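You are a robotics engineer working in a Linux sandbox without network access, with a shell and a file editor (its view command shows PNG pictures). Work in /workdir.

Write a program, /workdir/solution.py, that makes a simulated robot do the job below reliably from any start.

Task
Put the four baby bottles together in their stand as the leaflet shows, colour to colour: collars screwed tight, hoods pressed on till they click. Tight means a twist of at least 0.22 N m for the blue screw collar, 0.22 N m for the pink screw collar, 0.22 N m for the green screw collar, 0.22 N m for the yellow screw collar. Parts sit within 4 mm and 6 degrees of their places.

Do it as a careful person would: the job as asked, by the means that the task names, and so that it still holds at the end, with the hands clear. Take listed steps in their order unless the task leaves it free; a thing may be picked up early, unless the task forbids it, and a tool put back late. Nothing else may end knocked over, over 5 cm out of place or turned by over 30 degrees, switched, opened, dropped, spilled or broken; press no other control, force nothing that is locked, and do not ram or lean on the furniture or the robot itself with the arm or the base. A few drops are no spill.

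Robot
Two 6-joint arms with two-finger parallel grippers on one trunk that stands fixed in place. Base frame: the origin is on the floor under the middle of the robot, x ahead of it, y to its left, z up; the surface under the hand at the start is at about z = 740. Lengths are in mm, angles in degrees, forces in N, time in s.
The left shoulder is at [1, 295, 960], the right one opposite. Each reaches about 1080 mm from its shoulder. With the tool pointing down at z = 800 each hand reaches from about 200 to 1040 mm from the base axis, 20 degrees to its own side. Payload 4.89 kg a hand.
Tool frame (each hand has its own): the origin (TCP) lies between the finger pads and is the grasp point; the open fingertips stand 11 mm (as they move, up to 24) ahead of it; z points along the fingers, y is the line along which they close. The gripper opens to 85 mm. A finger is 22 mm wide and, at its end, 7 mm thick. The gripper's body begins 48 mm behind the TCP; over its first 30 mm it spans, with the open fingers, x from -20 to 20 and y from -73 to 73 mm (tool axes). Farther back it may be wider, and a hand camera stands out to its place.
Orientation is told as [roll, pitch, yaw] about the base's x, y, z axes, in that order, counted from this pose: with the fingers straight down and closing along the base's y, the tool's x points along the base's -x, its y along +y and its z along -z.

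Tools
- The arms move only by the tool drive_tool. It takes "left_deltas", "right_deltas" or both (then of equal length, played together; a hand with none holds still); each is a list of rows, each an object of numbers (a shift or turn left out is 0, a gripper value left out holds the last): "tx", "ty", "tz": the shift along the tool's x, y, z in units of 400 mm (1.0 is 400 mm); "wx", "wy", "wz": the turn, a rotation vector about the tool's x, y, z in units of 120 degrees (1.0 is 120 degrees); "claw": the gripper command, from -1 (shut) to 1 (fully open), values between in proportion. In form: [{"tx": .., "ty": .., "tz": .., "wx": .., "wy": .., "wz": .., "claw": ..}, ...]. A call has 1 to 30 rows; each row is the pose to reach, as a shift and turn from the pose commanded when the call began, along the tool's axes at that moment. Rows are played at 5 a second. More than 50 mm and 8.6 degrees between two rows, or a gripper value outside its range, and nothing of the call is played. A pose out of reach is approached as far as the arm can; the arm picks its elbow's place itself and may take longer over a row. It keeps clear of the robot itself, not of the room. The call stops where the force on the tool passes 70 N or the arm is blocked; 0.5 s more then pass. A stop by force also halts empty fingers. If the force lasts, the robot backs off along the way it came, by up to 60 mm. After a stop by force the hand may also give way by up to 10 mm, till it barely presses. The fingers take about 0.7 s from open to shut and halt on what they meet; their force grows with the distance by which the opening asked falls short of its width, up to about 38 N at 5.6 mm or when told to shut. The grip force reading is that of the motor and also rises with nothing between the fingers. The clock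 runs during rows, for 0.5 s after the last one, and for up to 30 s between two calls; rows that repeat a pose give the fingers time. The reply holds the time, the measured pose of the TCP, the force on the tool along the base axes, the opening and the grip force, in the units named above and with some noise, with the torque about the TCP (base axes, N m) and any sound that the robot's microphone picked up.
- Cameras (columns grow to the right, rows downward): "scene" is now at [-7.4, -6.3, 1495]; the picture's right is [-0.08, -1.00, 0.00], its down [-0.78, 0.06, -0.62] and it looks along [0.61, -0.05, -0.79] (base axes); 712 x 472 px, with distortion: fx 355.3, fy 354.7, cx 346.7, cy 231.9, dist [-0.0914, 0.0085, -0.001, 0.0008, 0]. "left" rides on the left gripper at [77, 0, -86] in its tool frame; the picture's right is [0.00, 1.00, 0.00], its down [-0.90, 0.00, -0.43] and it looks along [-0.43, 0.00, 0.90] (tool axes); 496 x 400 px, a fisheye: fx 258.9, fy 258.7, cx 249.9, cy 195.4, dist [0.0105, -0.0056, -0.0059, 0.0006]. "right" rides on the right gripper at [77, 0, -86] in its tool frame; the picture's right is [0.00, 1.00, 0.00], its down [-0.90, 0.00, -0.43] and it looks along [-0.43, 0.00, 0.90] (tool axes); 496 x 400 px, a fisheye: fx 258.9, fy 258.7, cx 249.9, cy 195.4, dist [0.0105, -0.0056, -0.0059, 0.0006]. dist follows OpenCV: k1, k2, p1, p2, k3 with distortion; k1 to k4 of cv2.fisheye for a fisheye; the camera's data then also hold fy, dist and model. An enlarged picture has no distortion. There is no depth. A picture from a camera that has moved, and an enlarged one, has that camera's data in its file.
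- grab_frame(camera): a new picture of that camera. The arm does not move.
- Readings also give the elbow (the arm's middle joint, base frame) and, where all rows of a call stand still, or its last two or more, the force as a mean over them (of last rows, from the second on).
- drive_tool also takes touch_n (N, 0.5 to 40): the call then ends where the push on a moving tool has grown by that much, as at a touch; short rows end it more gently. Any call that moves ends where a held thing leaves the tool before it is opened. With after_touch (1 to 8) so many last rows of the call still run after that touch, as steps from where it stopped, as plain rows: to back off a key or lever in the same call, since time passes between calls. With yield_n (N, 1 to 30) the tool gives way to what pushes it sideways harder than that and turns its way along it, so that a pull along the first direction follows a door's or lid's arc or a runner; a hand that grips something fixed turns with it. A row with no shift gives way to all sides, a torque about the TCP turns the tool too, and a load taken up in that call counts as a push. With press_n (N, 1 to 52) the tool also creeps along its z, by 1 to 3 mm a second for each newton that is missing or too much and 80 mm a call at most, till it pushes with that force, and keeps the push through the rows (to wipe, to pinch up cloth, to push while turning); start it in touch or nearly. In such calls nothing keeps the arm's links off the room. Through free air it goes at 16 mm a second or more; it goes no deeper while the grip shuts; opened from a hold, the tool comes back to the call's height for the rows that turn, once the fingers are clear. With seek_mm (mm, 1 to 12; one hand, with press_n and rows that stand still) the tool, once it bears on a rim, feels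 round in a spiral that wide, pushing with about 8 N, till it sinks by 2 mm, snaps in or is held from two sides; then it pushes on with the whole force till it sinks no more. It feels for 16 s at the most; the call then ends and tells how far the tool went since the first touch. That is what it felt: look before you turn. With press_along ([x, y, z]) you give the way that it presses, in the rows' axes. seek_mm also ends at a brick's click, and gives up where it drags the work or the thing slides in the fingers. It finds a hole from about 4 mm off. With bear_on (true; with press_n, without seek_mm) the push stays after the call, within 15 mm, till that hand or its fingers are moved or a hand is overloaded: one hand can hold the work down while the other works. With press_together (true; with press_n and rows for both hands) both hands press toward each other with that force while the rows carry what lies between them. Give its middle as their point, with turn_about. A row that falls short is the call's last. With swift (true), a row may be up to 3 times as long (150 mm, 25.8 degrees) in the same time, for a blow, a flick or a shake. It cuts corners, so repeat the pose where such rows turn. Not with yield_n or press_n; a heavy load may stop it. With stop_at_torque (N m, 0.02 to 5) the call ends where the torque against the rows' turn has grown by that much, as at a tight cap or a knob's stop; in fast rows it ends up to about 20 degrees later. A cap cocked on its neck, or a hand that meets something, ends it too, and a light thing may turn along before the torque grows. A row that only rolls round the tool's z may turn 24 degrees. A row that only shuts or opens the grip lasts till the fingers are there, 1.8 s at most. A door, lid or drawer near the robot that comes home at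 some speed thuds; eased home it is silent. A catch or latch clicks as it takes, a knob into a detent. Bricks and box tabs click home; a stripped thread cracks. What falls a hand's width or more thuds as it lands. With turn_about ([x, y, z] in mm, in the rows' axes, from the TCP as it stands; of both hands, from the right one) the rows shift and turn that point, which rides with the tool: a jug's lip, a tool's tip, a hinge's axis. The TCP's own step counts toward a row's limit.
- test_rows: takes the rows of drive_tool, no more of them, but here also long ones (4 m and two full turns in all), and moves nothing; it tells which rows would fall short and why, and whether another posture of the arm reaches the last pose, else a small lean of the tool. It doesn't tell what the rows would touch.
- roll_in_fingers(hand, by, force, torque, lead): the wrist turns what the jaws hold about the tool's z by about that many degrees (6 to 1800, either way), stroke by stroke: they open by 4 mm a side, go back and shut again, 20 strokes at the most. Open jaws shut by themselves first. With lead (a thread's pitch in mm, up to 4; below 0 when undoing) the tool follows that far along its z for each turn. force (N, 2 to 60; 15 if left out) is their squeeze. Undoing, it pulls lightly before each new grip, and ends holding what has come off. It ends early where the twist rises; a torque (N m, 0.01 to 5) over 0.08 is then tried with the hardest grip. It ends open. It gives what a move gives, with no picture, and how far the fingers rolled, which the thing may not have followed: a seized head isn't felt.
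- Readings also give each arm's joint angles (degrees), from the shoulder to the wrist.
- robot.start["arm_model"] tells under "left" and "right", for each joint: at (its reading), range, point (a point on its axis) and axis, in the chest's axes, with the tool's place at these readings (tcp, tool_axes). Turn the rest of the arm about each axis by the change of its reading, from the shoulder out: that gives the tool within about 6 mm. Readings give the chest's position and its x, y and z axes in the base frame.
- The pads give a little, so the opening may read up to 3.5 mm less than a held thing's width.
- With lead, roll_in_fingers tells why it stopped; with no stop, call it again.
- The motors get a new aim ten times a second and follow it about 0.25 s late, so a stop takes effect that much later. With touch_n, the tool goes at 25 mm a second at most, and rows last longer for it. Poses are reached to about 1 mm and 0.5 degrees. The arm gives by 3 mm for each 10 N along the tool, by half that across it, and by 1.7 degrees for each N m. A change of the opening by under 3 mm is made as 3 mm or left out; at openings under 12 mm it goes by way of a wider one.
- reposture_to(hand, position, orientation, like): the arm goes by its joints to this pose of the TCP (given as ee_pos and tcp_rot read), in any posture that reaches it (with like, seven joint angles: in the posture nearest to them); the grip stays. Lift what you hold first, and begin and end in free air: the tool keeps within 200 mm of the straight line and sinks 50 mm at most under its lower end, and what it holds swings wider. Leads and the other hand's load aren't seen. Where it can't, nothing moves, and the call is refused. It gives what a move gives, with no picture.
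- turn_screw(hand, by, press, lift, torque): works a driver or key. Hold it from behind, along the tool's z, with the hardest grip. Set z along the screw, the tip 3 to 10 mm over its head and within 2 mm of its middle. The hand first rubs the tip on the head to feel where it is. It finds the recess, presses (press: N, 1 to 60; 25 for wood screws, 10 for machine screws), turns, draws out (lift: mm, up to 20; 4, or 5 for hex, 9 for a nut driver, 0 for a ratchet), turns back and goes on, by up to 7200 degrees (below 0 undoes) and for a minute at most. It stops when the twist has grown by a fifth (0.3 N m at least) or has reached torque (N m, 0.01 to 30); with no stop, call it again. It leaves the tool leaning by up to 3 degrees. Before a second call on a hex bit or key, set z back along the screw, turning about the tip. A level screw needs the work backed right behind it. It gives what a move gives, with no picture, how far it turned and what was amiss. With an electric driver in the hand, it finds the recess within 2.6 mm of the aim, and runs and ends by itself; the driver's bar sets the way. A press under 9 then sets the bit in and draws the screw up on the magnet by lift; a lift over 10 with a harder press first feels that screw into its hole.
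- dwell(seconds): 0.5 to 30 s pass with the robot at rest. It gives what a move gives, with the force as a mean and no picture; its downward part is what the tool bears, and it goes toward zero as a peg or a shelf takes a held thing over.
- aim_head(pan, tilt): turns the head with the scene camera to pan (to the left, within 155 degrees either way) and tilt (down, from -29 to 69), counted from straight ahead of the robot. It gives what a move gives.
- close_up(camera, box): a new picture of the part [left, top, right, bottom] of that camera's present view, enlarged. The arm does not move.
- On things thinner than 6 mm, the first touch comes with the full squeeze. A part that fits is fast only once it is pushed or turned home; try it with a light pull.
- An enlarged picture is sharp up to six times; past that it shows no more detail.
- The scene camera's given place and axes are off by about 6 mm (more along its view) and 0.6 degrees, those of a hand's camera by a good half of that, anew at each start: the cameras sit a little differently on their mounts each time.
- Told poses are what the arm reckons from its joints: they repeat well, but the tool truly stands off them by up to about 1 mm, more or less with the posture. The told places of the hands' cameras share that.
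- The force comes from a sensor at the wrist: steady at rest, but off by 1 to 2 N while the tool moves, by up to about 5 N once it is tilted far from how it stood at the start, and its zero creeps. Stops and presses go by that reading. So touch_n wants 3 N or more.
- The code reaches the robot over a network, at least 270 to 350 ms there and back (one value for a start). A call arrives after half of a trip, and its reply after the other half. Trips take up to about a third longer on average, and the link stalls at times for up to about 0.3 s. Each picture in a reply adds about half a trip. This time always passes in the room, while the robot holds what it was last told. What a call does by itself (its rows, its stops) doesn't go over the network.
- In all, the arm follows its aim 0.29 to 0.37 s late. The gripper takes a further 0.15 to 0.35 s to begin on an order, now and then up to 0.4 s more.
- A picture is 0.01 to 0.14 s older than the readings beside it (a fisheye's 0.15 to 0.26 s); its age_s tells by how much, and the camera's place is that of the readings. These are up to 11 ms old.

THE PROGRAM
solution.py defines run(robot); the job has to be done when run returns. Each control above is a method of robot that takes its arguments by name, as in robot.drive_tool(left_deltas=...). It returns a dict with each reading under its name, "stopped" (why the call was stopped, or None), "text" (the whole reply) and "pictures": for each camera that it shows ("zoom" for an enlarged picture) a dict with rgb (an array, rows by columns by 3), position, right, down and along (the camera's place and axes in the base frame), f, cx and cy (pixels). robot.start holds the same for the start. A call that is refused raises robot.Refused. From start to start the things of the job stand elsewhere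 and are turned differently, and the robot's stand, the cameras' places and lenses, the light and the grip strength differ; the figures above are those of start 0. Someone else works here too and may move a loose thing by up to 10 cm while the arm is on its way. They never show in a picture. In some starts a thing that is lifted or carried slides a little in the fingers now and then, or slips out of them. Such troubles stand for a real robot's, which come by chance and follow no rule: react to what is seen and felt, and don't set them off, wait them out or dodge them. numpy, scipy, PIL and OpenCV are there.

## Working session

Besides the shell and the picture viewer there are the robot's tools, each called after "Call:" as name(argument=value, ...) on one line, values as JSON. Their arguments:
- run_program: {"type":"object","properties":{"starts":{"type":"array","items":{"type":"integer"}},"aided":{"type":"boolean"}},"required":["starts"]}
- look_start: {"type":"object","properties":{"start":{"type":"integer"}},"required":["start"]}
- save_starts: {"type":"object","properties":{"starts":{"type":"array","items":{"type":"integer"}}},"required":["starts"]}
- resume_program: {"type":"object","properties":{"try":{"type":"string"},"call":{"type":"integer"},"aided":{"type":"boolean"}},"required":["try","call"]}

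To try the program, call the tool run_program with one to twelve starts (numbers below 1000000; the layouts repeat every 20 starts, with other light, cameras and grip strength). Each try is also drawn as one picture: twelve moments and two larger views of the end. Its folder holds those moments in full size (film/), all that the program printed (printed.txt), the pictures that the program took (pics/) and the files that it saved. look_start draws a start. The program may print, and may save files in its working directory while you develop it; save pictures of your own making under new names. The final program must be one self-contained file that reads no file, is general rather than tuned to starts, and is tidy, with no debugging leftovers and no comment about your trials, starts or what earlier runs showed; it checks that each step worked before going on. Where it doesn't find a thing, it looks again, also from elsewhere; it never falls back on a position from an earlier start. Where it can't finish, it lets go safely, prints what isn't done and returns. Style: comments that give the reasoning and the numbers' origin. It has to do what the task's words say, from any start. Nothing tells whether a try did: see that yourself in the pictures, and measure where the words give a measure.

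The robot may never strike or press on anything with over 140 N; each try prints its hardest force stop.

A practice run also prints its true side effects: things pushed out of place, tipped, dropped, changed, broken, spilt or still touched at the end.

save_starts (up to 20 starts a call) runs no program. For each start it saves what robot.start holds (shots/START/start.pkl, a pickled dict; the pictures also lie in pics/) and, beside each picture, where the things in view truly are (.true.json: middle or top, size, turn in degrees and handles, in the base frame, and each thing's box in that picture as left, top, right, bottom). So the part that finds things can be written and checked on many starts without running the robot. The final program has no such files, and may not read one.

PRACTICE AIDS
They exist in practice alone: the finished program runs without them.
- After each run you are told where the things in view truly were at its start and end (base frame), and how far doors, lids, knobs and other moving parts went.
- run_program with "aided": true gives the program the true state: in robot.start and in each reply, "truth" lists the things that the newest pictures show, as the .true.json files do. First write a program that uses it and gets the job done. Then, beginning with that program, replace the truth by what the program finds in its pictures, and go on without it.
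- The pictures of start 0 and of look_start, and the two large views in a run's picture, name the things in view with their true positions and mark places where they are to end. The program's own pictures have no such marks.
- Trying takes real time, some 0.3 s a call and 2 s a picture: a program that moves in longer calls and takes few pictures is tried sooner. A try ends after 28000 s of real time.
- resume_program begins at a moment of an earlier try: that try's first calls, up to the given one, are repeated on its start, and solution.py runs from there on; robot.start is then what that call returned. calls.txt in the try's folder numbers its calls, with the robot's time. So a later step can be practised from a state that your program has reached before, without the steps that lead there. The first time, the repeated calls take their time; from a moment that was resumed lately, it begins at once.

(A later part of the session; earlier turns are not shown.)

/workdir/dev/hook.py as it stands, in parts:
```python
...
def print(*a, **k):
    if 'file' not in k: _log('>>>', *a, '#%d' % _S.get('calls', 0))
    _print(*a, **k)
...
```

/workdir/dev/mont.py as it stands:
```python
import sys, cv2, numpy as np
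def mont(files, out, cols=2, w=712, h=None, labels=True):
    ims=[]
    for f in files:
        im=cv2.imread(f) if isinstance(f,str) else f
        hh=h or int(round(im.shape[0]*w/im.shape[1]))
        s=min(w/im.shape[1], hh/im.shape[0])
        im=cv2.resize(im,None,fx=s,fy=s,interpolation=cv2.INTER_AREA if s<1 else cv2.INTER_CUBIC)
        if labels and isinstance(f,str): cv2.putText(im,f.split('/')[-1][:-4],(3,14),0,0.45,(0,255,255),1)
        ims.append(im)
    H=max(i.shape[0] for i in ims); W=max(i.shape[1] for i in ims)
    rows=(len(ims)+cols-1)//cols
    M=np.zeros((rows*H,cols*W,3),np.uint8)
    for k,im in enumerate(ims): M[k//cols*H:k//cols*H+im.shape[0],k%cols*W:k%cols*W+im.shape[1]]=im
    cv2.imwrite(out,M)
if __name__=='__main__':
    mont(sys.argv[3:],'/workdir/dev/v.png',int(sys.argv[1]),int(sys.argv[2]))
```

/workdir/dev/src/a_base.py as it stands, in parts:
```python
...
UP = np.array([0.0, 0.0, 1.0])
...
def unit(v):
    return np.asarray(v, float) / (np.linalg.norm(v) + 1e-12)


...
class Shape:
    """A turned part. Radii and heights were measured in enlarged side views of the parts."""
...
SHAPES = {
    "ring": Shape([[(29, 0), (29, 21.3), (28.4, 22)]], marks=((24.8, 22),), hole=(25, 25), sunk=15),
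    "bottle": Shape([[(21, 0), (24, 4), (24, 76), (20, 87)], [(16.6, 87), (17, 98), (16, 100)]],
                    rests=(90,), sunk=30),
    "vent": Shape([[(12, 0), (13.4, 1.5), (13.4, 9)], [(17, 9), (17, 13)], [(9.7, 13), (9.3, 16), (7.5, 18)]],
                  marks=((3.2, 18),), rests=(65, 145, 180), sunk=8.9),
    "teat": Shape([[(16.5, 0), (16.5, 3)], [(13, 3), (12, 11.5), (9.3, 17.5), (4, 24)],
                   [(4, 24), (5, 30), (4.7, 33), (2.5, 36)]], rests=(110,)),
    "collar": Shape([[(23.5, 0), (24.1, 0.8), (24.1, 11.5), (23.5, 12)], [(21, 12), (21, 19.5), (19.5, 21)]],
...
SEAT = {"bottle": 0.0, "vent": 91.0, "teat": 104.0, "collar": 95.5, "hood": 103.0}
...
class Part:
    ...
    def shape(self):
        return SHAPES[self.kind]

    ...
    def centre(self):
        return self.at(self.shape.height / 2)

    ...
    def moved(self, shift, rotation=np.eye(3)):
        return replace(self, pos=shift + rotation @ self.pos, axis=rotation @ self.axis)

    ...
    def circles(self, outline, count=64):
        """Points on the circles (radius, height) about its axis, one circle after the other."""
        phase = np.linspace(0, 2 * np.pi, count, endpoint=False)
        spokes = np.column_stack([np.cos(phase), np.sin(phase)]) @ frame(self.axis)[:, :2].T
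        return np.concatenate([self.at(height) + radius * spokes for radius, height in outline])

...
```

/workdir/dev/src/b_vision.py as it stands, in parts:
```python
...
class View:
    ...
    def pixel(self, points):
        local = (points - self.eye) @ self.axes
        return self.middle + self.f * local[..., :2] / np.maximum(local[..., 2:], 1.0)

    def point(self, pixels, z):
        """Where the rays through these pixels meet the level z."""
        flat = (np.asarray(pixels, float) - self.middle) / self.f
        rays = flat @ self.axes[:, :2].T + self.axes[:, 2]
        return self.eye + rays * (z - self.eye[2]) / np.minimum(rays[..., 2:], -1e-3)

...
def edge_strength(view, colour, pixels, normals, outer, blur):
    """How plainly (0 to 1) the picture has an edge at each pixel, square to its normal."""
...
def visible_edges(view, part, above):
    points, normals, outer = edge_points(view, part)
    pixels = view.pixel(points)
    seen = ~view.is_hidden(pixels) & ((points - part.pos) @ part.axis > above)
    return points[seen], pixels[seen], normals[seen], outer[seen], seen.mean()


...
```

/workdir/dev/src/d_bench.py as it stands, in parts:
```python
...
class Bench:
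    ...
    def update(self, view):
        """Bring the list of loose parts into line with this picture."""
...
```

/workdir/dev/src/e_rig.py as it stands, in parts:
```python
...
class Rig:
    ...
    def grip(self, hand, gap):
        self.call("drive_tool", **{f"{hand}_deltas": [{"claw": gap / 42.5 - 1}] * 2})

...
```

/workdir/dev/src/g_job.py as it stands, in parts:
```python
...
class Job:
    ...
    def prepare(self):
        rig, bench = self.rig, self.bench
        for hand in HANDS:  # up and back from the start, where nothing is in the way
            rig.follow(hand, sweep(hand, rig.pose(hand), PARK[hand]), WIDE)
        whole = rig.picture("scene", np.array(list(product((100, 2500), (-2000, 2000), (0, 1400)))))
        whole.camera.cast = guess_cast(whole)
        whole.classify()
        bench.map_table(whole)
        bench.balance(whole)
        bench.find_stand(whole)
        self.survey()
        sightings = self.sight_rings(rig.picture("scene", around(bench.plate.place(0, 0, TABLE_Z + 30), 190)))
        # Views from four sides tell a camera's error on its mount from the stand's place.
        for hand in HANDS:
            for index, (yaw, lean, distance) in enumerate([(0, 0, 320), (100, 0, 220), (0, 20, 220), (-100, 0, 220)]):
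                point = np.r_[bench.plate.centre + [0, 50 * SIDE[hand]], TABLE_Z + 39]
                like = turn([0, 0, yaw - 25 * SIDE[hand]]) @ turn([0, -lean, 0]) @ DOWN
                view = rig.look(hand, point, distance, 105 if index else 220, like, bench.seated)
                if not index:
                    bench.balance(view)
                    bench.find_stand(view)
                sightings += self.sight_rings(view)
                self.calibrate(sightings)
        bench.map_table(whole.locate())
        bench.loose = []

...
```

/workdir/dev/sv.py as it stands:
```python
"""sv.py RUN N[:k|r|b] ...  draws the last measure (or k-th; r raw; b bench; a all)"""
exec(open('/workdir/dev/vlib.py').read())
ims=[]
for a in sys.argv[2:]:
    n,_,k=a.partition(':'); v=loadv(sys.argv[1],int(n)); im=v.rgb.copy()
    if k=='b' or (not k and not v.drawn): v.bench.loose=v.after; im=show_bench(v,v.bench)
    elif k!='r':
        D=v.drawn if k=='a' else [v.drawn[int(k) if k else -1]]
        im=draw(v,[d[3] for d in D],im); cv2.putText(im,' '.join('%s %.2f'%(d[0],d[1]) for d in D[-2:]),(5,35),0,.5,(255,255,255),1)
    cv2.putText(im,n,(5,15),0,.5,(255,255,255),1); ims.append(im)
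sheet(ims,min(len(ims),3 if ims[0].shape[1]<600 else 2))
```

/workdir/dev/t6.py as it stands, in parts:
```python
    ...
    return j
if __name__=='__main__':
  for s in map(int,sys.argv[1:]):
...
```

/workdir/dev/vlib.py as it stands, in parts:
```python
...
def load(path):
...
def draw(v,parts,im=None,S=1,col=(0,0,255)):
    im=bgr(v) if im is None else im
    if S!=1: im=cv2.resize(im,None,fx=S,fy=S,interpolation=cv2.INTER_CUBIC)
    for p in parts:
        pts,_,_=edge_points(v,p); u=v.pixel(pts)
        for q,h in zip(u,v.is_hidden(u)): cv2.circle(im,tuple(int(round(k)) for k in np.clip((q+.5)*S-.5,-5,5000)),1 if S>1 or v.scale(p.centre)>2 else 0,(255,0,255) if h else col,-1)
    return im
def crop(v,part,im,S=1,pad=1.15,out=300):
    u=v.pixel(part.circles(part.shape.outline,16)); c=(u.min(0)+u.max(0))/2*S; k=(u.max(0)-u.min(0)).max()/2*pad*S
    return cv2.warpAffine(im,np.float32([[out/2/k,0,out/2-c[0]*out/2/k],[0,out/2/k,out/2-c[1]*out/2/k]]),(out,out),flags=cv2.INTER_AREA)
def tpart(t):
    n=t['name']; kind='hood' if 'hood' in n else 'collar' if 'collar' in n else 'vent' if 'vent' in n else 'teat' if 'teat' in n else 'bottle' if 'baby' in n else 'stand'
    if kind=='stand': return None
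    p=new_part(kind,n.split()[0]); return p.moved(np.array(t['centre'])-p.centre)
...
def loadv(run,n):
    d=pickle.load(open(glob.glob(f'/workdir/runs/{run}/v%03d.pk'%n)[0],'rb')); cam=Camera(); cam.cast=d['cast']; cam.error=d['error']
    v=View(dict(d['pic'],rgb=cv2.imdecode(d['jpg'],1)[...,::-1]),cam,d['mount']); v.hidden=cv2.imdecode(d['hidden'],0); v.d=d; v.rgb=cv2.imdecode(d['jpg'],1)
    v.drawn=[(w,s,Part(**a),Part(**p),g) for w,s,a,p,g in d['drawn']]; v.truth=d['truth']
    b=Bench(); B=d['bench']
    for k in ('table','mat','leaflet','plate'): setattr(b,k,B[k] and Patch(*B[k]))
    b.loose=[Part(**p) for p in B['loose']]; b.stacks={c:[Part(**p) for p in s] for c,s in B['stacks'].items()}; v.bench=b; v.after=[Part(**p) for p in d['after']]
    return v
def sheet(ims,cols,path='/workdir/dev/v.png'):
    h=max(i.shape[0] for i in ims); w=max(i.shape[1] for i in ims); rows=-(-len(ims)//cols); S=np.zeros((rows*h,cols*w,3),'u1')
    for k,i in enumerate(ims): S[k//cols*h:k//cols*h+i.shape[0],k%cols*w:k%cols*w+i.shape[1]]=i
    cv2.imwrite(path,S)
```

```bash
cd /workdir; awk '$1>=232 && $1<=505' runs/013_start14/log.txt | cut -c1-150 | sed 's/  */ /g' | awk 'NR<18 || NR>62'
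```

```text
232 m 35 put yellow bottle [ 739.3 -106.9 810. ] t2.0 d [ 0.3 -0. 3. ] s0.71 ERR [-0.7 0.1 3. ] tt0
232 >>> 232 s: the four bottles are in place #99
237 update v36 n=16 {} 
237 update v37 n=16 {} 
237 route vent [541.2 333.5 756. ] t0.0 left slant 0 cost 39 -> blue seat #102 
242 update v38 n=16 {} 
242 m 39 tried vent [539.6 332.1 754.5] t0.9 d [-0.1 0.3 -1.5] s0.76 ERR [ 1.6 1.1 -1.5] tt0
242 m 39 gauge vent [539.4 332.1 755.6] t0.5 d [-0.3 0. -0.4] s0.74 ERR [ 1.4 1.1 -0.4] tt0
242 route vent [539.4 332.1 755.6] t0.5 left slant 0 cost 39 -> blue seat #105 
246 m 40 tried vent [539.9 332. 755.7] t1.2 d [ 0.5 -0. 0. ] s0.76 ERR [ 1.9 1. -0.3] tt0
246 m 40 gauge vent [539.8 332. 755.8] t0.6 d [-0. 0. -0.2] s0.75 ERR [ 1.8 1. -0.2] tt0
251 feel left short -0.2 off [ 0.4 -0.1 -0.2] F [-0.4, -0.6, 0.9] 
254 grip left gap 33.3 f 34 F [-0.1, -0.5, 0.4] 
258 m 41 check_held vent [768.3 122.3 899.2] t6.1 d [0.6 1.3 2.1] s0.59 ERR [ 2.3 0.3 -0.8] tt8
258 m 41 check_held vent [767.7 122.6 900.3] t8.2 d [-0. 1.7 3.2] s0.64 ERR [1.7 0.6 0.3] tt8
258 m 41 check_top blue bottle [742.5 128.5 806.8] t0.6 d [ 1.6 0.2 -0.4] s0.49 ERR [ 2.5 1.5 -0.2] tt0
263 feel left short 0.9 off [-0.3 0.4 0.9] F [-0.3, 0.0, 2.2] 
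370 update v59 n=12 {} 
370 route teat [549.8 239.9 765. ] t0.0 left slant 0 cost 40 -> blue seat #175 
375 update v60 n=12 {} 
375 m 61 tried teat [546.9 239.1 768.3] t0.3 d [-0. 0.9 3.3] s0.72 ERR [-0.1 1.1 3.3] tt0
375 m 61 gauge teat [547.6 239. 765.5] t0.3 d [ 0.7 -0.1 0.5] s0.66 ERR [0.6 1. 0.5] tt0
375 route teat [547.6 239. 765.5] t0.3 left slant 0 cost 40 -> blue seat #178 
378 m 62 tried teat [547.5 239.3 768.5] t0.7 d [-0.1 0.3 3.1] s0.64 ERR [0.5 1.3 3.5] tt0
378 m 62 tried teat [547.6 239.3 768.4] t0.8 d [-1.2 0.1 3.4] s0.64 ERR [0.6 1.3 3.4] tt0
378 m 62 gauge teat [548.6 239.3 765.6] t0.8 d [1.1 0.1 0.6] s0.54 ERR [1.6 1.3 0.6] tt0
384 feel left short 0.4 off [-0. 0.2 0.4] F [0.5, -1.0, 0.4] 
386 grip left gap 21.8 f 34 F [0.7, -1.2, 0.4] 
391 m 63 check_held teat [769.3 122.1 919.1] t1.0 d [0.7 1.2 0.4] s0.52 ERR [2.3 1.1 0.1] tt1
391 m 63 check_held teat [769.1 122.2 919.4] t0.8 d [0.6 1.3 0.6] s0.53 ERR [2.1 1.2 0.4] tt1
391 m 63 check_top vent [741.2 128.9 857.1] t0.7 d [-0.4 -0.1 -0. ] s0.72 ERR [1.2 0.9 0.1] tt0
395 feel left short 2.9 off [ 0.5 -0.1 2.9] F [0.4, -1.5, 6.2] 
400 m 64 put teat [740.2 129.1 882.7] t0.7 d [-1. 0.2 3.5] s0.68 ERR [0.2 1.1 3.7] tt0
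400 route teat [ 612.6 -394.2 765. ] t0.0 right slant 0 cost 42 -> yellow seat #192 
409 update v65 n=11 {'teat': 3} 
409 m 66 tried teat [ 614.1 -394.8 767. ] t0.4 d [-1.5 1.6 2. ] s0.58 ERR [-0.9 0.2 2. ] tt0
409 m 66 tried teat [ 614. -394.8 767.1] t0.4 d [-0.7 0.7 2.1] s0.58 ERR [-1. 0.2 2.1] tt0
409 m 66 gauge teat [ 614.6 -395.4 765.3] t0.6 d [ 0.5 -0.6 0.3] s0.57 ERR [-0.4 -0.4 0.3] tt0
409 route teat [ 614.6 -395.4 765.3] t0.6 right slant 0 cost 50 -> yellow seat #196 
412 m 67 tried teat [ 614.2 -395. 767.6] t0.6 d [-0.4 0.3 2.3] s0.60 ERR [-0.8 -0. 2.6] tt0
412 m 67 tried teat [ 614.2 -395. 767.6] t0.6 d [-0.9 0.4 2.6] s0.60 ERR [-0.8 -0. 2.6] tt0
412 m 67 gauge teat [ 615.1 -395.3 765.5] t0.7 d [ 0.8 -0.2 0.5] s0.56 ERR [ 0.1 -0.3 0.5] tt0
418 feel right short -0.1 off [ 0.5 -0.4 -0.1] F [-0.5, -0.5, -0.1] 
420 grip right gap 22.1 f 34 F [-0.8, -0.5, 0.3] 
425 m 68 check_held teat [767.1 -99.3 919.4] t2.0 d [ 1. -0.9 0.6] s0.49 ERR [ 1.1 -0.3 0.4] tt3
425 m 68 check_held teat [766.9 -99.4 919.8] t2.4 d [ 0.8 -0.9 1. ] s0.49 ERR [ 0.9 -0.4 0.8] tt3
425 m 68 check_top vent [ 739.3 -106.6 856.3] t1.1 d [-0.3 0. -0.7] s0.73 ERR [ 0.3 0.4 -0.7] tt0
427 ! 206 drive_tool stopped in row 7 (right hand): the force on the tool changed by as much as was asked; the commanded pose now l []
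430 feel right short 3.9 off [0.5 0.1 3.9] F [-0.8, -0.5, 0.5] 
433 m 69 check_held teat [ 766.9 -100.2 918.8] t0.2 d [-0.1 0.3 0.1] s0.48 ERR [ 0.9 -0.2 0.8] tt1
433 m 69 check_held teat [768.3 -99.1 916.3] t5.6 d [ 1.3 1.4 -2.4] s0.51 ERR [ 2.3 0.9 -1.7] tt1
433 m 69 check_top vent [ 739.4 -105.9 855.9] t1.2 d [ 0.1 0.7 -0.4] s0.74 ERR [ 0.4 0.1 -1.1] tt0
437 feel right short 3.8 off [1.2 0. 3.8] F [-0.8, -0.7, 6.0] 
440 m 70 check_held teat [ 766.7 -100.3 919.4] t0.6 d [-0.1 0.2 -0.1] s0.47 ERR [ 0.7 -0.3 1.4] tt0
440 m 70 check_held teat [ 768.5 -101. 916.7] t6.4 d [ 1.7 -0.5 -2.8] s0.51 ERR [ 2.5 -1. -1.3] tt0
440 m 70 check_top vent [ 739.6 -106.2 855.8] t1.3 d [ 0.2 -0.3 -0.1] s0.74 ERR [ 0.6 -0.2 -1.2] tt0
445 feel right short 3.3 off [0.3 0. 3.3] F [-0.6, -0.6, 5.8] 
447 m 71 check_held teat [ 766.8 -100.3 919. ] t0.3 d [ 0.1 -0.7 0. ] s0.48 ERR [ 0.8 -0.3 1. ] tt1
447 m 71 check_held teat [ 768. -100.8 917.2] t4.7 d [ 1.3 -1.2 -1.7] s0.51 ERR [ 2. -0.8 -0.8] tt1
447 m 71 check_top vent [ 739.6 -106.3 855.8] t1.1 d [-0. -0.1 -0.1] s0.74 ERR [ 0.6 -0.3 -1.2] tt0
450 ! 221 drive_tool stopped in row 7 (right hand): the force on the tool changed by as much as was asked; the commanded pose now l []
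452 feel right short 3.9 off [-0.1 -0.2 3.9] F [-0.5, -0.8, 1.6] 
455 m 72 check_held teat [766.2 -99.9 918.5] t0.4 d [-0.1 0.2 0. ] s0.49 ERR [ 0.2 -0.9 1.5] tt1
455 m 72 check_held teat [ 767.9 -100.4 916.1] t5.6 d [ 1.5 -0.3 -2.4] s0.50 ERR [ 1.9 -1.4 -0.9] tt1
455 m 72 check_top vent [ 739.8 -106.1 855.7] t1.2 d [ 0.2 0.2 -0.1] s0.74 ERR [-0.2 -0.1 -1.3] tt0
457 ! 226 drive_tool stopped in row 7 (right hand): the force on the tool changed by as much as was asked; the commanded pose now l []
460 feel right short 3.6 off [0.7 0.1 3.6] F [-0.2, -0.4, 1.3] 
461 >>> 461 s: the teat does not go onto its seat #227
469 update v74 n=10 {'teat': 2} 
469 update v75 n=10 {'teat': 2} 
475 m 76 check_held teat [ 607.9 -344.9 806.4] t0.1 d [ 0.2 -0. 0.2] s0.48 ERR [-0.1 -0.9 1.4] tt1
475 m 76 check_held teat [ 607.6 -344.8 806.8] t0.5 d [-0.1 0. 0.7] s0.48 ERR [-0.4 -0.8 1.8] tt1
479 feel right short 0.5 off [-0.2 0.1 0.5] F [-0.7, -0.4, -0.3] 
483 route teat [ 580.8 -343.2 767. ] t0.0 right slant 0 cost 40 -> yellow seat #239 
486 update v77 n=11 {'teat': 3} 
486 m 78 tried teat [ 579.1 -341.4 767.2] t0.4 d [0.9 0.5 2.2] s0.70 ERR [-0.9 0.6 2.2] tt0
486 m 78 gauge teat [ 579.6 -341.4 765.4] t0.2 d [ 0.5 -0. 0.4] s0.67 ERR [-0.4 0.6 0.4] tt0
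486 route teat [ 579.6 -341.4 765.4] t0.2 right slant 0 cost 40 -> yellow seat #242 
489 m 79 tried teat [ 579.5 -341.8 767.6] t0.7 d [-0.1 -0.4 2.2] s0.60 ERR [-0.5 0.2 2.6] tt0
489 m 79 tried teat [ 579.5 -341.8 767.6] t0.7 d [-1. 0.1 2.6] s0.60 ERR [-0.5 0.2 2.6] tt0
489 m 79 gauge teat [ 580.3 -341.7 765.5] t0.7 d [0.8 0.1 0.5] s0.54 ERR [0.3 0.3 0.5] tt0
495 feel right short 0.6 off [-0.2 0.1 0.6] F [-0.4, -0.4, -0.1] 
496 grip right gap 21.8 f 33 F [-0.5, -0.1, -0.5] 
501 m 80 check_held teat [755.9 -97.2 919.5] t1.1 d [ 0.5 -0.8 0.3] s0.50 ERR [ 0.9 -0.2 0.5] tt1
501 m 80 check_held teat [755.5 -97.3 920.1] t1.7 d [ 0.1 -0.8 0.9] s0.50 ERR [ 0.5 -0.3 1.1] tt1
501 m 80 check_top vent [ 736.8 -107. 855.8] t1.0 d [ 8.1 -2.7 -0. ] s0.26 ERR [-2.2 -1. -1.2] tt0
501 >>> 501 s: the vent is not where it was in the stand #250
```

```bash
cd /workdir; awk '$1>=203 && $1<=272' runs/013_start12/log.txt | cut -c1-150 | sed 's/  */ /g' | tail -8;  grep -v calibrate runs/013_start4/log.txt | awk '$1<=193' | cut -c1-150 | sed 's/  */ /g' | grep -v -E "tried|check_held"; python3 dev/sv.py 013_start14 41:a 63:a 68:a 64 62:0 42
```

```text
264 m 47 put vent [491.4 48.9 856.4] t1.1 d [-0.6 0.1 -0.3] s0.73 ERR [ 1.4 -1.1 -0.6] tt0
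264 route vent [ 485.7 -409.8 749. ] t0.0 right slant 0 cost 33 -> yellow seat #136 
271 update v48 n=15 {'blue collar*': 1, 'vent': 2} 
271 m 49 tried vent [ 482. -409.2 751.2] t24.0 d [-0.1 0.7 2.2] s0.70 ERR [ 1. -0.2 -1.8] tt23
271 m 49 tried vent [ 482. -409.2 751.3] t24.0 d [-0.7 1.3 2.3] s0.70 ERR [ 1. -0.2 -1.7] tt23
271 m 49 gauge vent [ 481.5 -408.6 752.9] t24.5 d [-0.5 0.6 -0.2] s0.69 ERR [ 0.5 0.4 -0.1] tt23
271 route none 
271 >>> 271 s: there is no way to take the vent #140
6 update v2 n=16 {'blue bottle*': 1, 'blue collar*': 1, 'green bottle*': 1, 'vent': 3} (2.0s)
6 update v3 n=20 {'green bottle*': 1, 'blue bottle*': 1, 'yellow bottle*': 1} 
65 update v13 n=16 {'blue bottle*': 1, 'blue collar*': 1, 'green bottle*': 1, 'vent': 3} (1.8s)
65 update v14 n=20 {'blue bottle*': 1, 'green bottle*': 1, 'yellow bottle*': 1} 
65 route green bottle [778.4 357.8 764. ] t90.0 left slant -62 cost 111 -> green seat #27 
74 update v15 n=20 {'yellow bottle*': 1, 'blue bottle*': 1, 'green bottle*': 1} 
74 m 16 gauge green bottle [775. 357.8 764.1] t90.2 d [0. 0. 0.1] s0.72 ERR [ 1. -0.2 0.1] tt90
74 route green bottle [775. 357.8 764.1] t90.2 left slant -62 cost 110 -> green seat #30 
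81 m 17 gauge green bottle [775.5 357.9 763.8] t90.1 d [ 0. -0. -0.2] s0.71 ERR [ 1.5 -0.1 -0.2] tt90
90 feel left short -0.3 off [ 0.1 0.5 -0.4] F [-0.2, 1.2, -1.2] 
92 grip left gap 47.2 f 26 F [-0.2, 0.9, -1.6] 
99 m 18 check_top green ring [538.5 -28.3 768.2] t1.6 d [-1.3 0.3 0.2] s0.51 
105 feel left short 0.2 off [ 0.8 -1. 0.2] F [3.2, -3.6, 5.4] 
110 m 19 put green bottle [538.8 -29.3 807.4] t0.9 d [ 0.5 -1. 0.2] s0.69 ERR [-0.2 -0.3 0.4] tt0
110 route yellow bottle [ 753.3 -260.9 764. ] t90.0 right slant -62 cost 198 -> yellow seat #44 
120 update v20 n=19 {'blue bottle*': 1, 'yellow bottle*': 1} 
120 m 21 gauge yellow bottle [ 752.9 -261.1 764.5] t89.7 d [-0.1 0.1 0.5] s0.69 ERR [-0.1 0.9 0.5] tt90
120 route yellow bottle [ 752.9 -261.1 764.5] t89.7 right slant -62 cost 176 -> yellow seat #48 
127 m 22 gauge yellow bottle [ 752.6 -260.6 764.8] t90.0 d [-0.1 0.1 0.8] s0.65 ERR [-0.4 1.4 0.8] tt90
136 feel right short 0.1 off [0.4 0.8 0.1] F [-1.4, 0.6, 0.9] 
139 grip right gap 47.6 f 26 F [-1.2, 0.4, 1.0] 
151 feel right short 0.3 off [0.4 0. 0.3] F [3.9, 1.4, -0.7] 
156 m 24 put yellow bottle [ 539.5 -107. 808. ] t1.4 d [ 0.3 -0.4 1. ] s0.66 ERR [-0.5 1. 1. ] tt0
156 route none 
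156 route pink bottle [ 760.9 -375.8 790. ] t0.0 right slant 0 cost 44 -> pink seat #62 
162 update v25 n=18 {'blue bottle*': 1} 
162 m 26 gauge pink bottle [ 761.8 -375.9 790.3] t0.5 d [ 1.1 -0.1 0.3] s0.65 ERR [-0.2 0.1 0.3] tt0
162 route pink bottle [ 761.8 -375.9 790.3] t0.5 right slant 0 cost 44 -> pink seat #65 
166 m 27 gauge pink bottle [ 761.9 -375.3 790.8] t0.6 d [ 1. -0.1 0.8] s0.63 ERR [-0.1 0.7 0.8] tt0
173 feel right short -0.3 off [ 0.3 -0.4 -0.4] F [0.2, 0.5, 0.4] 
176 grip right gap 48.0 f 25 F [-0.1, 0.6, 0.6] 
181 m 28 check_top pink ring [539.6 49.2 768.1] t0.3 d [-0.6 -0.2 0.1] s0.59 
187 feel right short 0.7 off [-0.2 0.5 0.7] F [-0.2, 0.0, 2.8] 
192 m 29 put pink bottle [539.5 50.3 810.5] t1.7 d [-0.1 1.1 3.4] s0.74 ERR [-0.5 1.3 3.5] tt0
192 route none 
192 route none 
192 >>> 192 s: there is no way to take a bottle #79
```

View /workdir/dev/v.png

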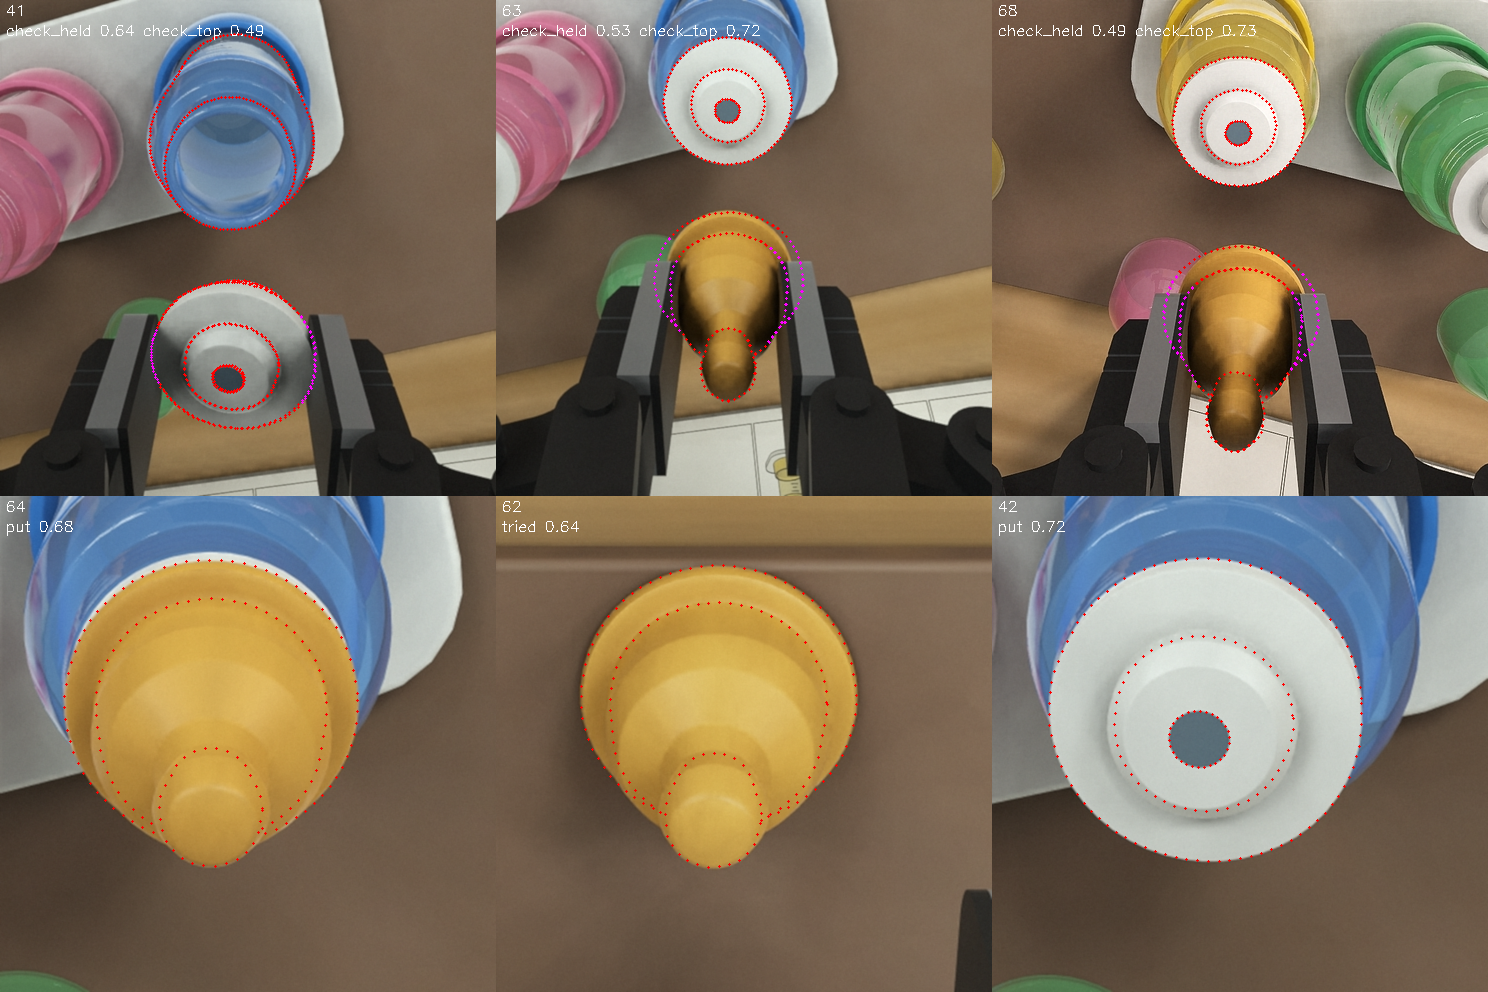

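```bash
cd /workdir
cat > dev/bundle.py <<'EOF'
"""bundle.py KIND RUN... : refit a profile from logged views of upright parts"""
exec(open('/workdir/dev/vlib.py').read())
def samples(kind,runs,whos=('tried','put','check_top','sight_rings','tighten')):
    out=[]
    for run in runs:
        for f in sorted(glob.glob(f'/workdir/runs/{run}/v*.pk')):
            d=pickle.load(open(f,'rb'))
            if d['name']=='scene': continue
            D=[x for x in d['drawn'] if x[3]['kind']==kind and x[0] in whos and x[1]>0.45 and x[3]['axis'][2]>0.995]
            if not D or (kind=='ring' and D[0][0]=='sight_rings'): continue
            v=loadv(f.split('/')[-2],int(f[-6:-3])); w,s,_,p,_=max(D,key=lambda x:x[1]); p=Part(**p)
            if kind=='ring': z=757
            else:
                T=[t for t in v.truth or [] if (q:=tpart(t)) is not None and q.kind==kind and np.linalg.norm(q.centre-p.centre)<9]
                if T and T[0]['tilt']>0: continue
                lv=[740,747]+[757+SEAT[kind]]+([846.5] if kind=='collar' else [])
                z=min(lv,key=lambda l:abs(l-(T[0]['foot_top_z'][0] if T else p.pos[2])))
                if not T and abs(z-p.pos[2])>4: continue
            c=v.point(v.pixel(p.centre),z+p.shape.height/2); q=replace(p,pos=np.r_[c[:2],z],axis=UP)
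            out.append(dict(v=v,p=q,free=p,key=(f.split('/')[-2].split('_')[1],d['name']),above=p.shape.sunk if w!='tried' else -1,w=w))
    return out
def observe(S,reach):
    v,p=S['v'],S['free']; points,pixels,normals,outer,_=visible_edges(v,p,S['above'])
    scale=v.scale(p.centre); span=max(reach*scale,2); steps=np.linspace(-1.2,1.2,49)*span
    st,ac=edge_strength(v,p.colour,pixels+steps[:,None,None]*normals,normals,outer,max(.18*scale,.8))
    crest=(ac>=np.roll(ac,1,0))&(ac>=np.roll(ac,-1,0)); sc=(st*crest*np.exp(-(steps[:,None]/span)**2)); sc[[0,-1]]=0; b=sc.argmax(0); i=np.arange(len(b))
    loops=p.shape.pieces+[[m[:2]] for m in p.shape.marks]
    H=np.array([(v.pixel(p.circles(l))@normals.T).max(0) for l in loops]); own=np.abs(H-np.sum(pixels*normals,1)).argmin(0)
    S.update(n=normals,o=np.sum(pixels*normals,1)+steps[b],t=(st*crest)[b,i],own=own,scale=scale)
if __name__=='__main__':
    kind=sys.argv[1]; A=samples(kind,sys.argv[2:]); keys=sorted({S['key'] for S in A}); print(len(A),keys)
    sh=SHAPES[kind]; loops=[list(l) for l in sh.pieces]+[[m[:2]] for m in sh.marks]; x0=np.concatenate(loops).ravel().astype(float); cut=np.cumsum([len(l) for l in loops])[:-1]
    sig=np.where(np.isin(x0,(0,sh.height)),0.02,0.7); x=np.r_[x0,np.zeros(len(keys))]
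    for it,reach in enumerate((1.0,.7,.5,.4)):
        for S in A: observe(S,reach)
        def res(x,keep=False):
            L=np.split(x[:len(x0)].reshape(-1,2),cut); R=[(x[:len(x0)]-x0)/sig,x[len(x0):]/0.7]
            for S in A:
                v=S['v']; p=S['p'].moved(UP*x[len(x0)+keys.index(S['key'])])
                def h(p): return np.array([(v.pixel(p.circles(l,48))@S['n'].T).max(0) for l in L])[S['own'],np.arange(len(S['o']))]
                r=(S['o']-h(p))/S['scale']; J=S['n']; w=S['t']**2*S.get('rw',1)
                d=np.linalg.solve(J.T@(J*w[:,None])+1e-6*np.eye(2),J.T@(r*w)); r=r-J@d
                if keep:
                    S['p']=S['p'].moved(v.point(v.pixel(p.centre)+d*S['scale'],p.centre[2])-p.centre); S['free']=S['p'].moved(UP*x[len(x0)+keys.index(S['key'])]); S['r']=r
                R.append(r*S['t']/0.15*np.sqrt(12/len(r)))
            return np.concatenate(R)
        res(x,True); x=least_squares(res,x,loss='cauchy',f_scale=.3,max_nfev=6,diff_step=None,x_scale=1).x; res(x,True)
        L=[[tuple(q) for q in l.round(2).tolist()] for l in np.split(x[:len(x0)].reshape(-1,2),cut)]
        n=len(sh.pieces); SHAPES[kind]=replace(sh,pieces=L[:n],marks=tuple(l[0]+tuple(m[2:]) for l,m in zip(L[n:],sh.marks)))
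    print(L,x[len(x0):],'med',np.median(np.abs(np.concatenate([S['r'] for S in A]))))
    for k in range(len(L)): print(' loop',k,'trust %.2f'%np.mean(np.concatenate([(S['t']*np.exp(-(S['r']/.4)**2))[S['own']==k] for S in A])))
    # crease strength along the surface, on the side that faces the camera
    prof=np.array([q for l in L[:n] for q in l]+[(0,sh.height)]); prof=np.concatenate([np.linspace(a,b,max(int(np.linalg.norm(b-a)/.25),1),endpoint=False) for a,b in zip(prof,prof[1:])]); sc=np.zeros(len(prof))
    for S in A:
        v,p=S['v'],S['free']; P=p.circles(prof,48).reshape(len(prof),48,3); U=v.pixel(P); T=np.roll(U,-1,1)-np.roll(U,1,1); N=T[...,::-1]*[1,-1]/(np.linalg.norm(T,axis=2,keepdims=True)+1e-9)
        near=(P[0]-p.pos)[:,:2]@unit((v.eye-p.pos)[:2])>0
        st,_=edge_strength(v,p.colour,U.reshape(-1,2),N.reshape(-1,2),0,max(.18*S['scale'],.8)); sc+=st.reshape(len(prof),48)[:,near].mean(1)/len(A)
    print('creases',[(*prof[i].round(1).tolist(),round(float(sc[i]),2)) for i in range(1,len(sc)-1) if sc[i]>=sc[max(i-3,0):i+4].max() and sc[i]>.28])
EOF
for k in bottle vent teat ring; do timeout 500 python3 dev/bundle.py $k '013*' '012_start9' 2>&1 | tail -8; done
```

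```text
45 [('start12', 'left'), ('start12', 'right'), ('start14', 'left'), ('start14', 'right'), ('start4', 'left'), ('start4', 'right'), ('start9', 'left'), ('start9', 'right')]
[[(17.98, 0.0), (23.73, 5.38), (24.0, 78.8), (20.77, 88.69)], [(17.08, 90.42), (17.29, 99.3), (16.72, 101.0)]] [ 0.89 -0.06  1.1   0.06 -0.03  0.41 -0.21 -0.45] med 0.10707558783234665
 loop 0 trust 0.70
 loop 1 trust 0.66
creases [(20.2, 2.1, 0.59), (20.9, 2.8, 0.59), (23.7, 5.4, 0.78), (23.8, 12.9, 0.64), (23.8, 19.2, 0.61), (23.8, 26.2, 0.55), (23.8, 29.7, 0.51), (23.8, 34.4, 0.52), (23.8, 37.7, 0.54), (23.9, 41.0, 0.54), (23.9, 44.7, 0.52), (23.9, 47.7, 0.52), (23.9, 51.7, 0.55), (23.9, 54.7, 0.55), (23.9, 59.0, 0.5), (23.9, 61.5, 0.5), (24.0, 66.5, 0.53), (24.0, 72.3, 0.83), (24.0, 78.8, 0.81), (22.3, 84.1, 0.37), (20.3, 88.9, 0.57), (17.1, 90.7, 0.6), (17.2, 93.5, 0.51), (17.2, 95.5, 0.45), (17.3, 98.8, 0.43), (16.5, 101.0, 0.63), (13.9, 100.8, 0.73)]
24 [('start12', 'left'), ('start14', 'left'), ('start14', 'right')]
[[(12.0, 0.0), (13.54, 1.45), (13.4, 9.0)], [(16.7, 9.39), (16.73, 12.67)], [(9.34, 13.76), (8.65, 15.77), (7.98, 18.0)], [(3.11, 18.25)]] [2.31 2.62 1.61] med 0.04288047307671691
 loop 0 trust 0.89
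 loop 1 trust 0.91
 loop 2 trust 0.44
 loop 3 trust 0.91
creases [(16.7, 9.4, 0.94), (11.1, 13.5, 0.33), (9.3, 13.8, 0.5), (8.0, 18.0, 0.41), (3.1, 18.0, 0.92)]
11 [('start14', 'left'), ('start14', 'right')]
[[(16.56, 0.0), (16.58, 1.39)], [(13.07, 2.37), (11.08, 16.42), (9.3, 17.5), (4.0, 24.0)], [(4.17, 23.37), (5.52, 29.49), (4.56, 33.0), (2.5, 36.0)]] [4.84 3.77] med 0.053558807469431105
 loop 0 trust 0.92
 loop 1 trust 0.58
 loop 2 trust 0.60
creases [(13.1, 2.4, 0.6), (12.8, 4.6, 0.39), (12.1, 9.4, 0.56), (10.9, 16.6, 0.64), (6.1, 21.4, 0.5), (4.3, 23.6, 0.45), (4.2, 23.4, 0.42), (5.5, 29.5, 0.62), (4.3, 33.4, 0.58)]
14 [('start12', 'left'), ('start12', 'right'), ('start14', 'left'), ('start14', 'right'), ('start4', 'left'), ('start4', 'right'), ('start9', 'left'), ('start9', 'right')]
[[(29.3, 0.0), (28.96, 22.7), (27.13, 22.0)], [(24.48, 19.2)]] [ 0.68 -0.76  0.52 -0.1  14.76 -0.07 -0.35 -0.19] med 0.16675755194886377
 loop 0 trust 0.62
 loop 1 trust 0.64
creases [(29.3, 0.8, 0.87), (29.3, 2.5, 0.87), (29.2, 5.0, 0.87), (29.2, 6.6, 0.87), (29.2, 7.6, 0.87), (29.2, 8.6, 0.88), (29.1, 11.9, 0.89), (29.1, 15.6, 0.88), (29.0, 20.2, 0.88), (29.0, 22.7, 0.88), (24.1, 22.0, 0.9)]
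```

```bash
cd /workdir; cat > dev/t9.py <<'EOF'
exec(open('/workdir/dev/bundle.py').read().split("if __name__")[0])
for kind,loop in (('vent',1),('teat',0)):
  for S in samples(kind,['013*']):
    observe(S,.8); v=S['v']; p=S['p']; m=(S['own']==loop)&(S['t']>.7)
    L=p.shape.pieces[loop]; r=(S['o']-(v.pixel(p.circles(L,96))@S['n'].T).max(0))/S['scale']
    A=np.column_stack([S['n'],np.ones(len(r))])[m]; c=np.linalg.lstsq(A,r[m],rcond=None)[0]
    print(kind,S['key'],S['w'],'dist %.0f'%np.linalg.norm(v.eye-p.centre),'scale %.1f'%S['scale'],'dr %.2f'%c[2],'rms %.2f'%np.std(r[m]-A@c),m.sum())
EOF
python3 dev/t9.py | sort -k1,3 -k6,6n; grep calibrate runs/013*/log.txt | awk 'NR%8==0' | cut -c1-230
```

```text
teat ('start14', 'left') put dist 167 scale 9.6 dr 0.32 rms 0.13 70
teat ('start14', 'left') tried dist 171 scale 9.0 dr 0.33 rms 0.17 65
teat ('start14', 'left') tried dist 262 scale 6.0 dr 0.19 rms 0.07 83
teat ('start14', 'right') tried dist 165 scale 9.3 dr 0.26 rms 0.17 63
teat ('start14', 'right') tried dist 165 scale 9.3 dr 0.26 rms 0.20 64
teat ('start14', 'right') tried dist 165 scale 9.3 dr 0.27 rms 0.17 63
teat ('start14', 'right') tried dist 165 scale 9.5 dr 0.25 rms 0.18 64
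teat ('start14', 'right') tried dist 257 scale 6.1 dr 0.14 rms 0.17 68
teat ('start14', 'right') tried dist 258 scale 6.0 dr 0.10 rms 0.09 82
teat ('start14', 'right') tried dist 258 scale 6.0 dr 0.12 rms 0.09 82
teat ('start14', 'right') tried dist 259 scale 6.0 dr 0.11 rms 0.09 82
vent ('start12', 'left') put dist 168 scale 9.3 dr -0.11 rms 0.05 85
vent ('start12', 'left') put dist 168 scale 9.4 dr -0.11 rms 0.05 82
vent ('start12', 'left') tried dist 171 scale 9.2 dr -0.14 rms 0.05 89
vent ('start12', 'left') tried dist 172 scale 9.2 dr -0.10 rms 0.05 89
vent ('start12', 'left') tried dist 257 scale 6.1 dr -0.17 rms 0.04 91
vent ('start12', 'left') tried dist 258 scale 6.0 dr -0.19 rms 0.05 91
vent ('start14', 'left') check_top dist 170 scale 3.7 dr -0.01 rms 0.09 81
vent ('start14', 'left') put dist 172 scale 9.0 dr -0.07 rms 0.10 82
vent ('start14', 'left') put dist 174 scale 9.0 dr -0.07 rms 0.06 85
vent ('start14', 'left') tried dist 177 scale 8.8 dr -0.14 rms 0.06 89
vent ('start14', 'left') tried dist 177 scale 8.9 dr -0.09 rms 0.05 89
vent ('start14', 'left') tried dist 263 scale 5.9 dr -0.12 rms 0.05 91
vent ('start14', 'left') tried dist 263 scale 5.9 dr -0.21 rms 0.07 91
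vent ('start14', 'right') check_top dist 162 scale 3.7 dr -0.19 rms 0.07 85
vent ('start14', 'right') check_top dist 162 scale 3.8 dr -0.19 rms 0.07 86
vent ('start14', 'right') check_top dist 163 scale 3.8 dr -0.16 rms 0.07 84
vent ('start14', 'right') check_top dist 163 scale 3.8 dr -0.18 rms 0.06 85
vent ('start14', 'right') check_top dist 163 scale 3.8 dr -0.18 rms 0.07 86
vent ('start14', 'right') put dist 167 scale 9.3 dr -0.17 rms 0.05 86
vent ('start14', 'right') put dist 168 scale 9.3 dr -0.16 rms 0.07 87
vent ('start14', 'right') tried dist 172 scale 9.1 dr -0.19 rms 0.05 89
vent ('start14', 'right') tried dist 172 scale 9.1 dr -0.23 rms 0.05 89
vent ('start14', 'right') tried dist 256 scale 6.0 dr -0.27 rms 0.05 90
vent ('start14', 'right') tried dist 257 scale 6.0 dr -0.27 rms 0.05 90
runs/013_start12/log.txt:56 calibrate 30 [array([-4.6, -0.6,  9.8, -0.1, -0.1,  0. ]), array([-4. , -3.1,  1.1, -0. ,  0.1, -0.2]), array([ 0.2, -0.5, -3.6,  0.3,  0.2, -0.4])] stand [490.2  10.3] 270.2 
runs/013_start14/log.txt:58 calibrate 31 [array([-0.7, -1.1,  1.4, -0. , -0.1, -0.2]), array([-1.5,  2.9, -4.5,  0.1,  0. ,  0.3]), array([1.8, 0.8, 4.9, 0.1, 0.1, 0.3])] stand [739.4  10.4] 269.6 
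runs/013_start4/log.txt:60 calibrate 30 [array([-2.3, -3.3,  2.7, -0.4,  0. , -0.4]), array([ 2.2, -0.2, -2. , -0. ,  0.3,  0.2]), array([-6.4,  4.4,  3.5, -0. ,  0. ,  0.3])] stand [540.   10.4] 269.6 
```

```bash
cd /workdir; python3 - <<'EOF'
s=open('dev/bundle.py').read()
s=s.replace("R.append(r*S['t']/0.15*np.sqrt(12/len(r)))","R.append(np.sign(r)*np.sqrt(np.log1p((r/.2)**2))*S['t']*np.sqrt(40/len(r)*min(1,20/len(A))))")
s=s.replace("loss='cauchy',f_scale=.3,","").replace("x[len(x0):]/0.7","x[len(x0):]/0.4").replace("0.02,0.7)","0.1,0.7)")
open('dev/bundle.py','w').write(s)
s=open('dev/src/a_base.py').read()
s=s.replace("Shape([[(21, 0), (24, 4), (24, 76), (20, 87)], [(16.6, 87), (17, 98), (16, 100)]],","Shape([[(20, 0), (23.8, 4), (24, 78), (20.5, 88)], [(17, 88), (17.3, 98.5), (16.6, 100)]], marks=((13.9, 100),),")
s=s.replace("[(13, 3), (12, 11.5), (9.3, 17.5), (4, 24)],","[(13.2, 3), (12.4, 10.5), (10.5, 17), (4.3, 24)],").replace("[(4, 24), (5, 30), (4.7, 33), (2.5, 36)]]","[(4.3, 24), (5.5, 30), (4.5, 33.5), (2.5, 36)]]")
open('dev/src/a_base.py','w').write(s)
EOF
for k in bottle vent teat ring; do timeout 500 python3 dev/bundle.py $k '013*' '012_start9' 2>&1 | tail -n +2; done
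```

```text
[[(20.0, 0.0), (23.92, 3.76), (24.2, 77.75), (20.84, 88.0)], [(17.2, 89.41), (17.45, 98.36), (16.89, 100.07)], [(14.07, 99.94)]] [ 0.52 -0.33  0.5  -0.11  0.    0.08 -0.05 -0.16] med 0.11074139600585539
 loop 0 trust 0.71
 loop 1 trust 0.67
 loop 2 trust 0.58
creases [(20.4, 0.4, 0.58), (21.1, 1.1, 0.58), (23.9, 3.8, 0.77), (24.0, 11.8, 0.64), (24.0, 17.8, 0.61), (24.0, 22.1, 0.56), (24.0, 24.6, 0.54), (24.0, 32.9, 0.52), (24.0, 36.1, 0.54), (24.1, 39.6, 0.54), (24.1, 43.4, 0.52), (24.1, 46.1, 0.52), (24.1, 50.9, 0.55), (24.1, 53.7, 0.54), (24.1, 57.2, 0.5), (24.1, 60.2, 0.5), (24.1, 62.2, 0.49), (24.2, 65.5, 0.53), (24.2, 71.0, 0.84), (24.2, 77.2, 0.81), (22.4, 83.2, 0.36), (20.6, 88.1, 0.55), (17.2, 89.4, 0.6), (17.3, 92.7, 0.52), (17.3, 94.5, 0.46), (17.4, 97.8, 0.44), (16.6, 100.1, 0.63), (14.1, 100.1, 0.73)]
  return _methods._mean(a, axis=axis, dtype=dtype,
numpy/_core/_methods.py:144: RuntimeWarning: invalid value encountered in scalar divide
  ret = ret.dtype.type(ret / rcount)
24 [('start12', 'left'), ('start14', 'left'), ('start14', 'right')]
[[(12.0, 0.0), (13.4, 1.5), (13.4, 9.0)], [(16.91, 8.93), (16.94, 12.44)], [(9.35, 13.14), (8.3, 17.26), (7.5, 18.0)], [(3.15, 18.03)]] [ 0.29  0.53 -0.16] med 0.05258690176708227
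 loop 0 trust nan
 loop 1 trust 0.90
 loop 2 trust 0.44
 loop 3 trust 0.91
creases [(16.9, 8.9, 0.94), (11.4, 13.0, 0.32), (9.4, 13.1, 0.47), (7.9, 17.6, 0.44), (3.2, 18.0, 0.92)]
[[(16.76, 0.03), (16.87, 1.85)], [(13.34, 2.99), (12.21, 10.47), (11.12, 17.6), (4.3, 24.0)], [(4.18, 24.13), (5.64, 30.36), (4.71, 34.01), (2.5, 36.0)]] [0.65 0.  ] med 0.07074586929263552
 loop 0 trust 0.91
 loop 1 trust 0.59
 loop 2 trust 0.56
creases [(16.8, 0.3, 0.94), (13.3, 3.0, 0.6), (13.0, 5.5, 0.38), (12.3, 10.0, 0.56), (11.1, 17.6, 0.64), (6.3, 22.1, 0.5), (4.3, 24.0, 0.42), (5.6, 30.6, 0.63), (4.3, 34.4, 0.59)]
[[(28.6, 0.0), (28.74, 24.6), (28.4, 22.0)], [(24.15, 21.96)]] [ 0.4  -0.36  0.13  0.07  0.51  0.05  0.04 -0.35] med 0.17603112685749206
 loop 0 trust 0.61
 loop 1 trust 0.64
creases [(28.6, 5.8, 0.92), (28.7, 12.0, 0.91), (28.7, 15.8, 0.9), (28.7, 19.3, 0.9), (28.7, 20.8, 0.9), (28.7, 22.3, 0.91), (28.4, 22.3, 0.91), (23.6, 22.0, 0.93)]
```

```bash
cd /workdir; python3 - <<'EOF'
exec(open('/workdir/dev/bundle.py').read().split("if __name__")[0])
A=samples('ring',['013_start14','013_start12']); ims=[]
for S in A[:3]:
    v=S['v']; ims.append(crop(v,S['free'],v.rgb,1,out=480))
for S in A[:3]:
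    v=S['v']; ims.append(crop(v,S['free'],draw(v,[S['free']],v.rgb.copy(),4),4,out=480))
sheet(ims,3)
EOF
```

```text
(no output)
```

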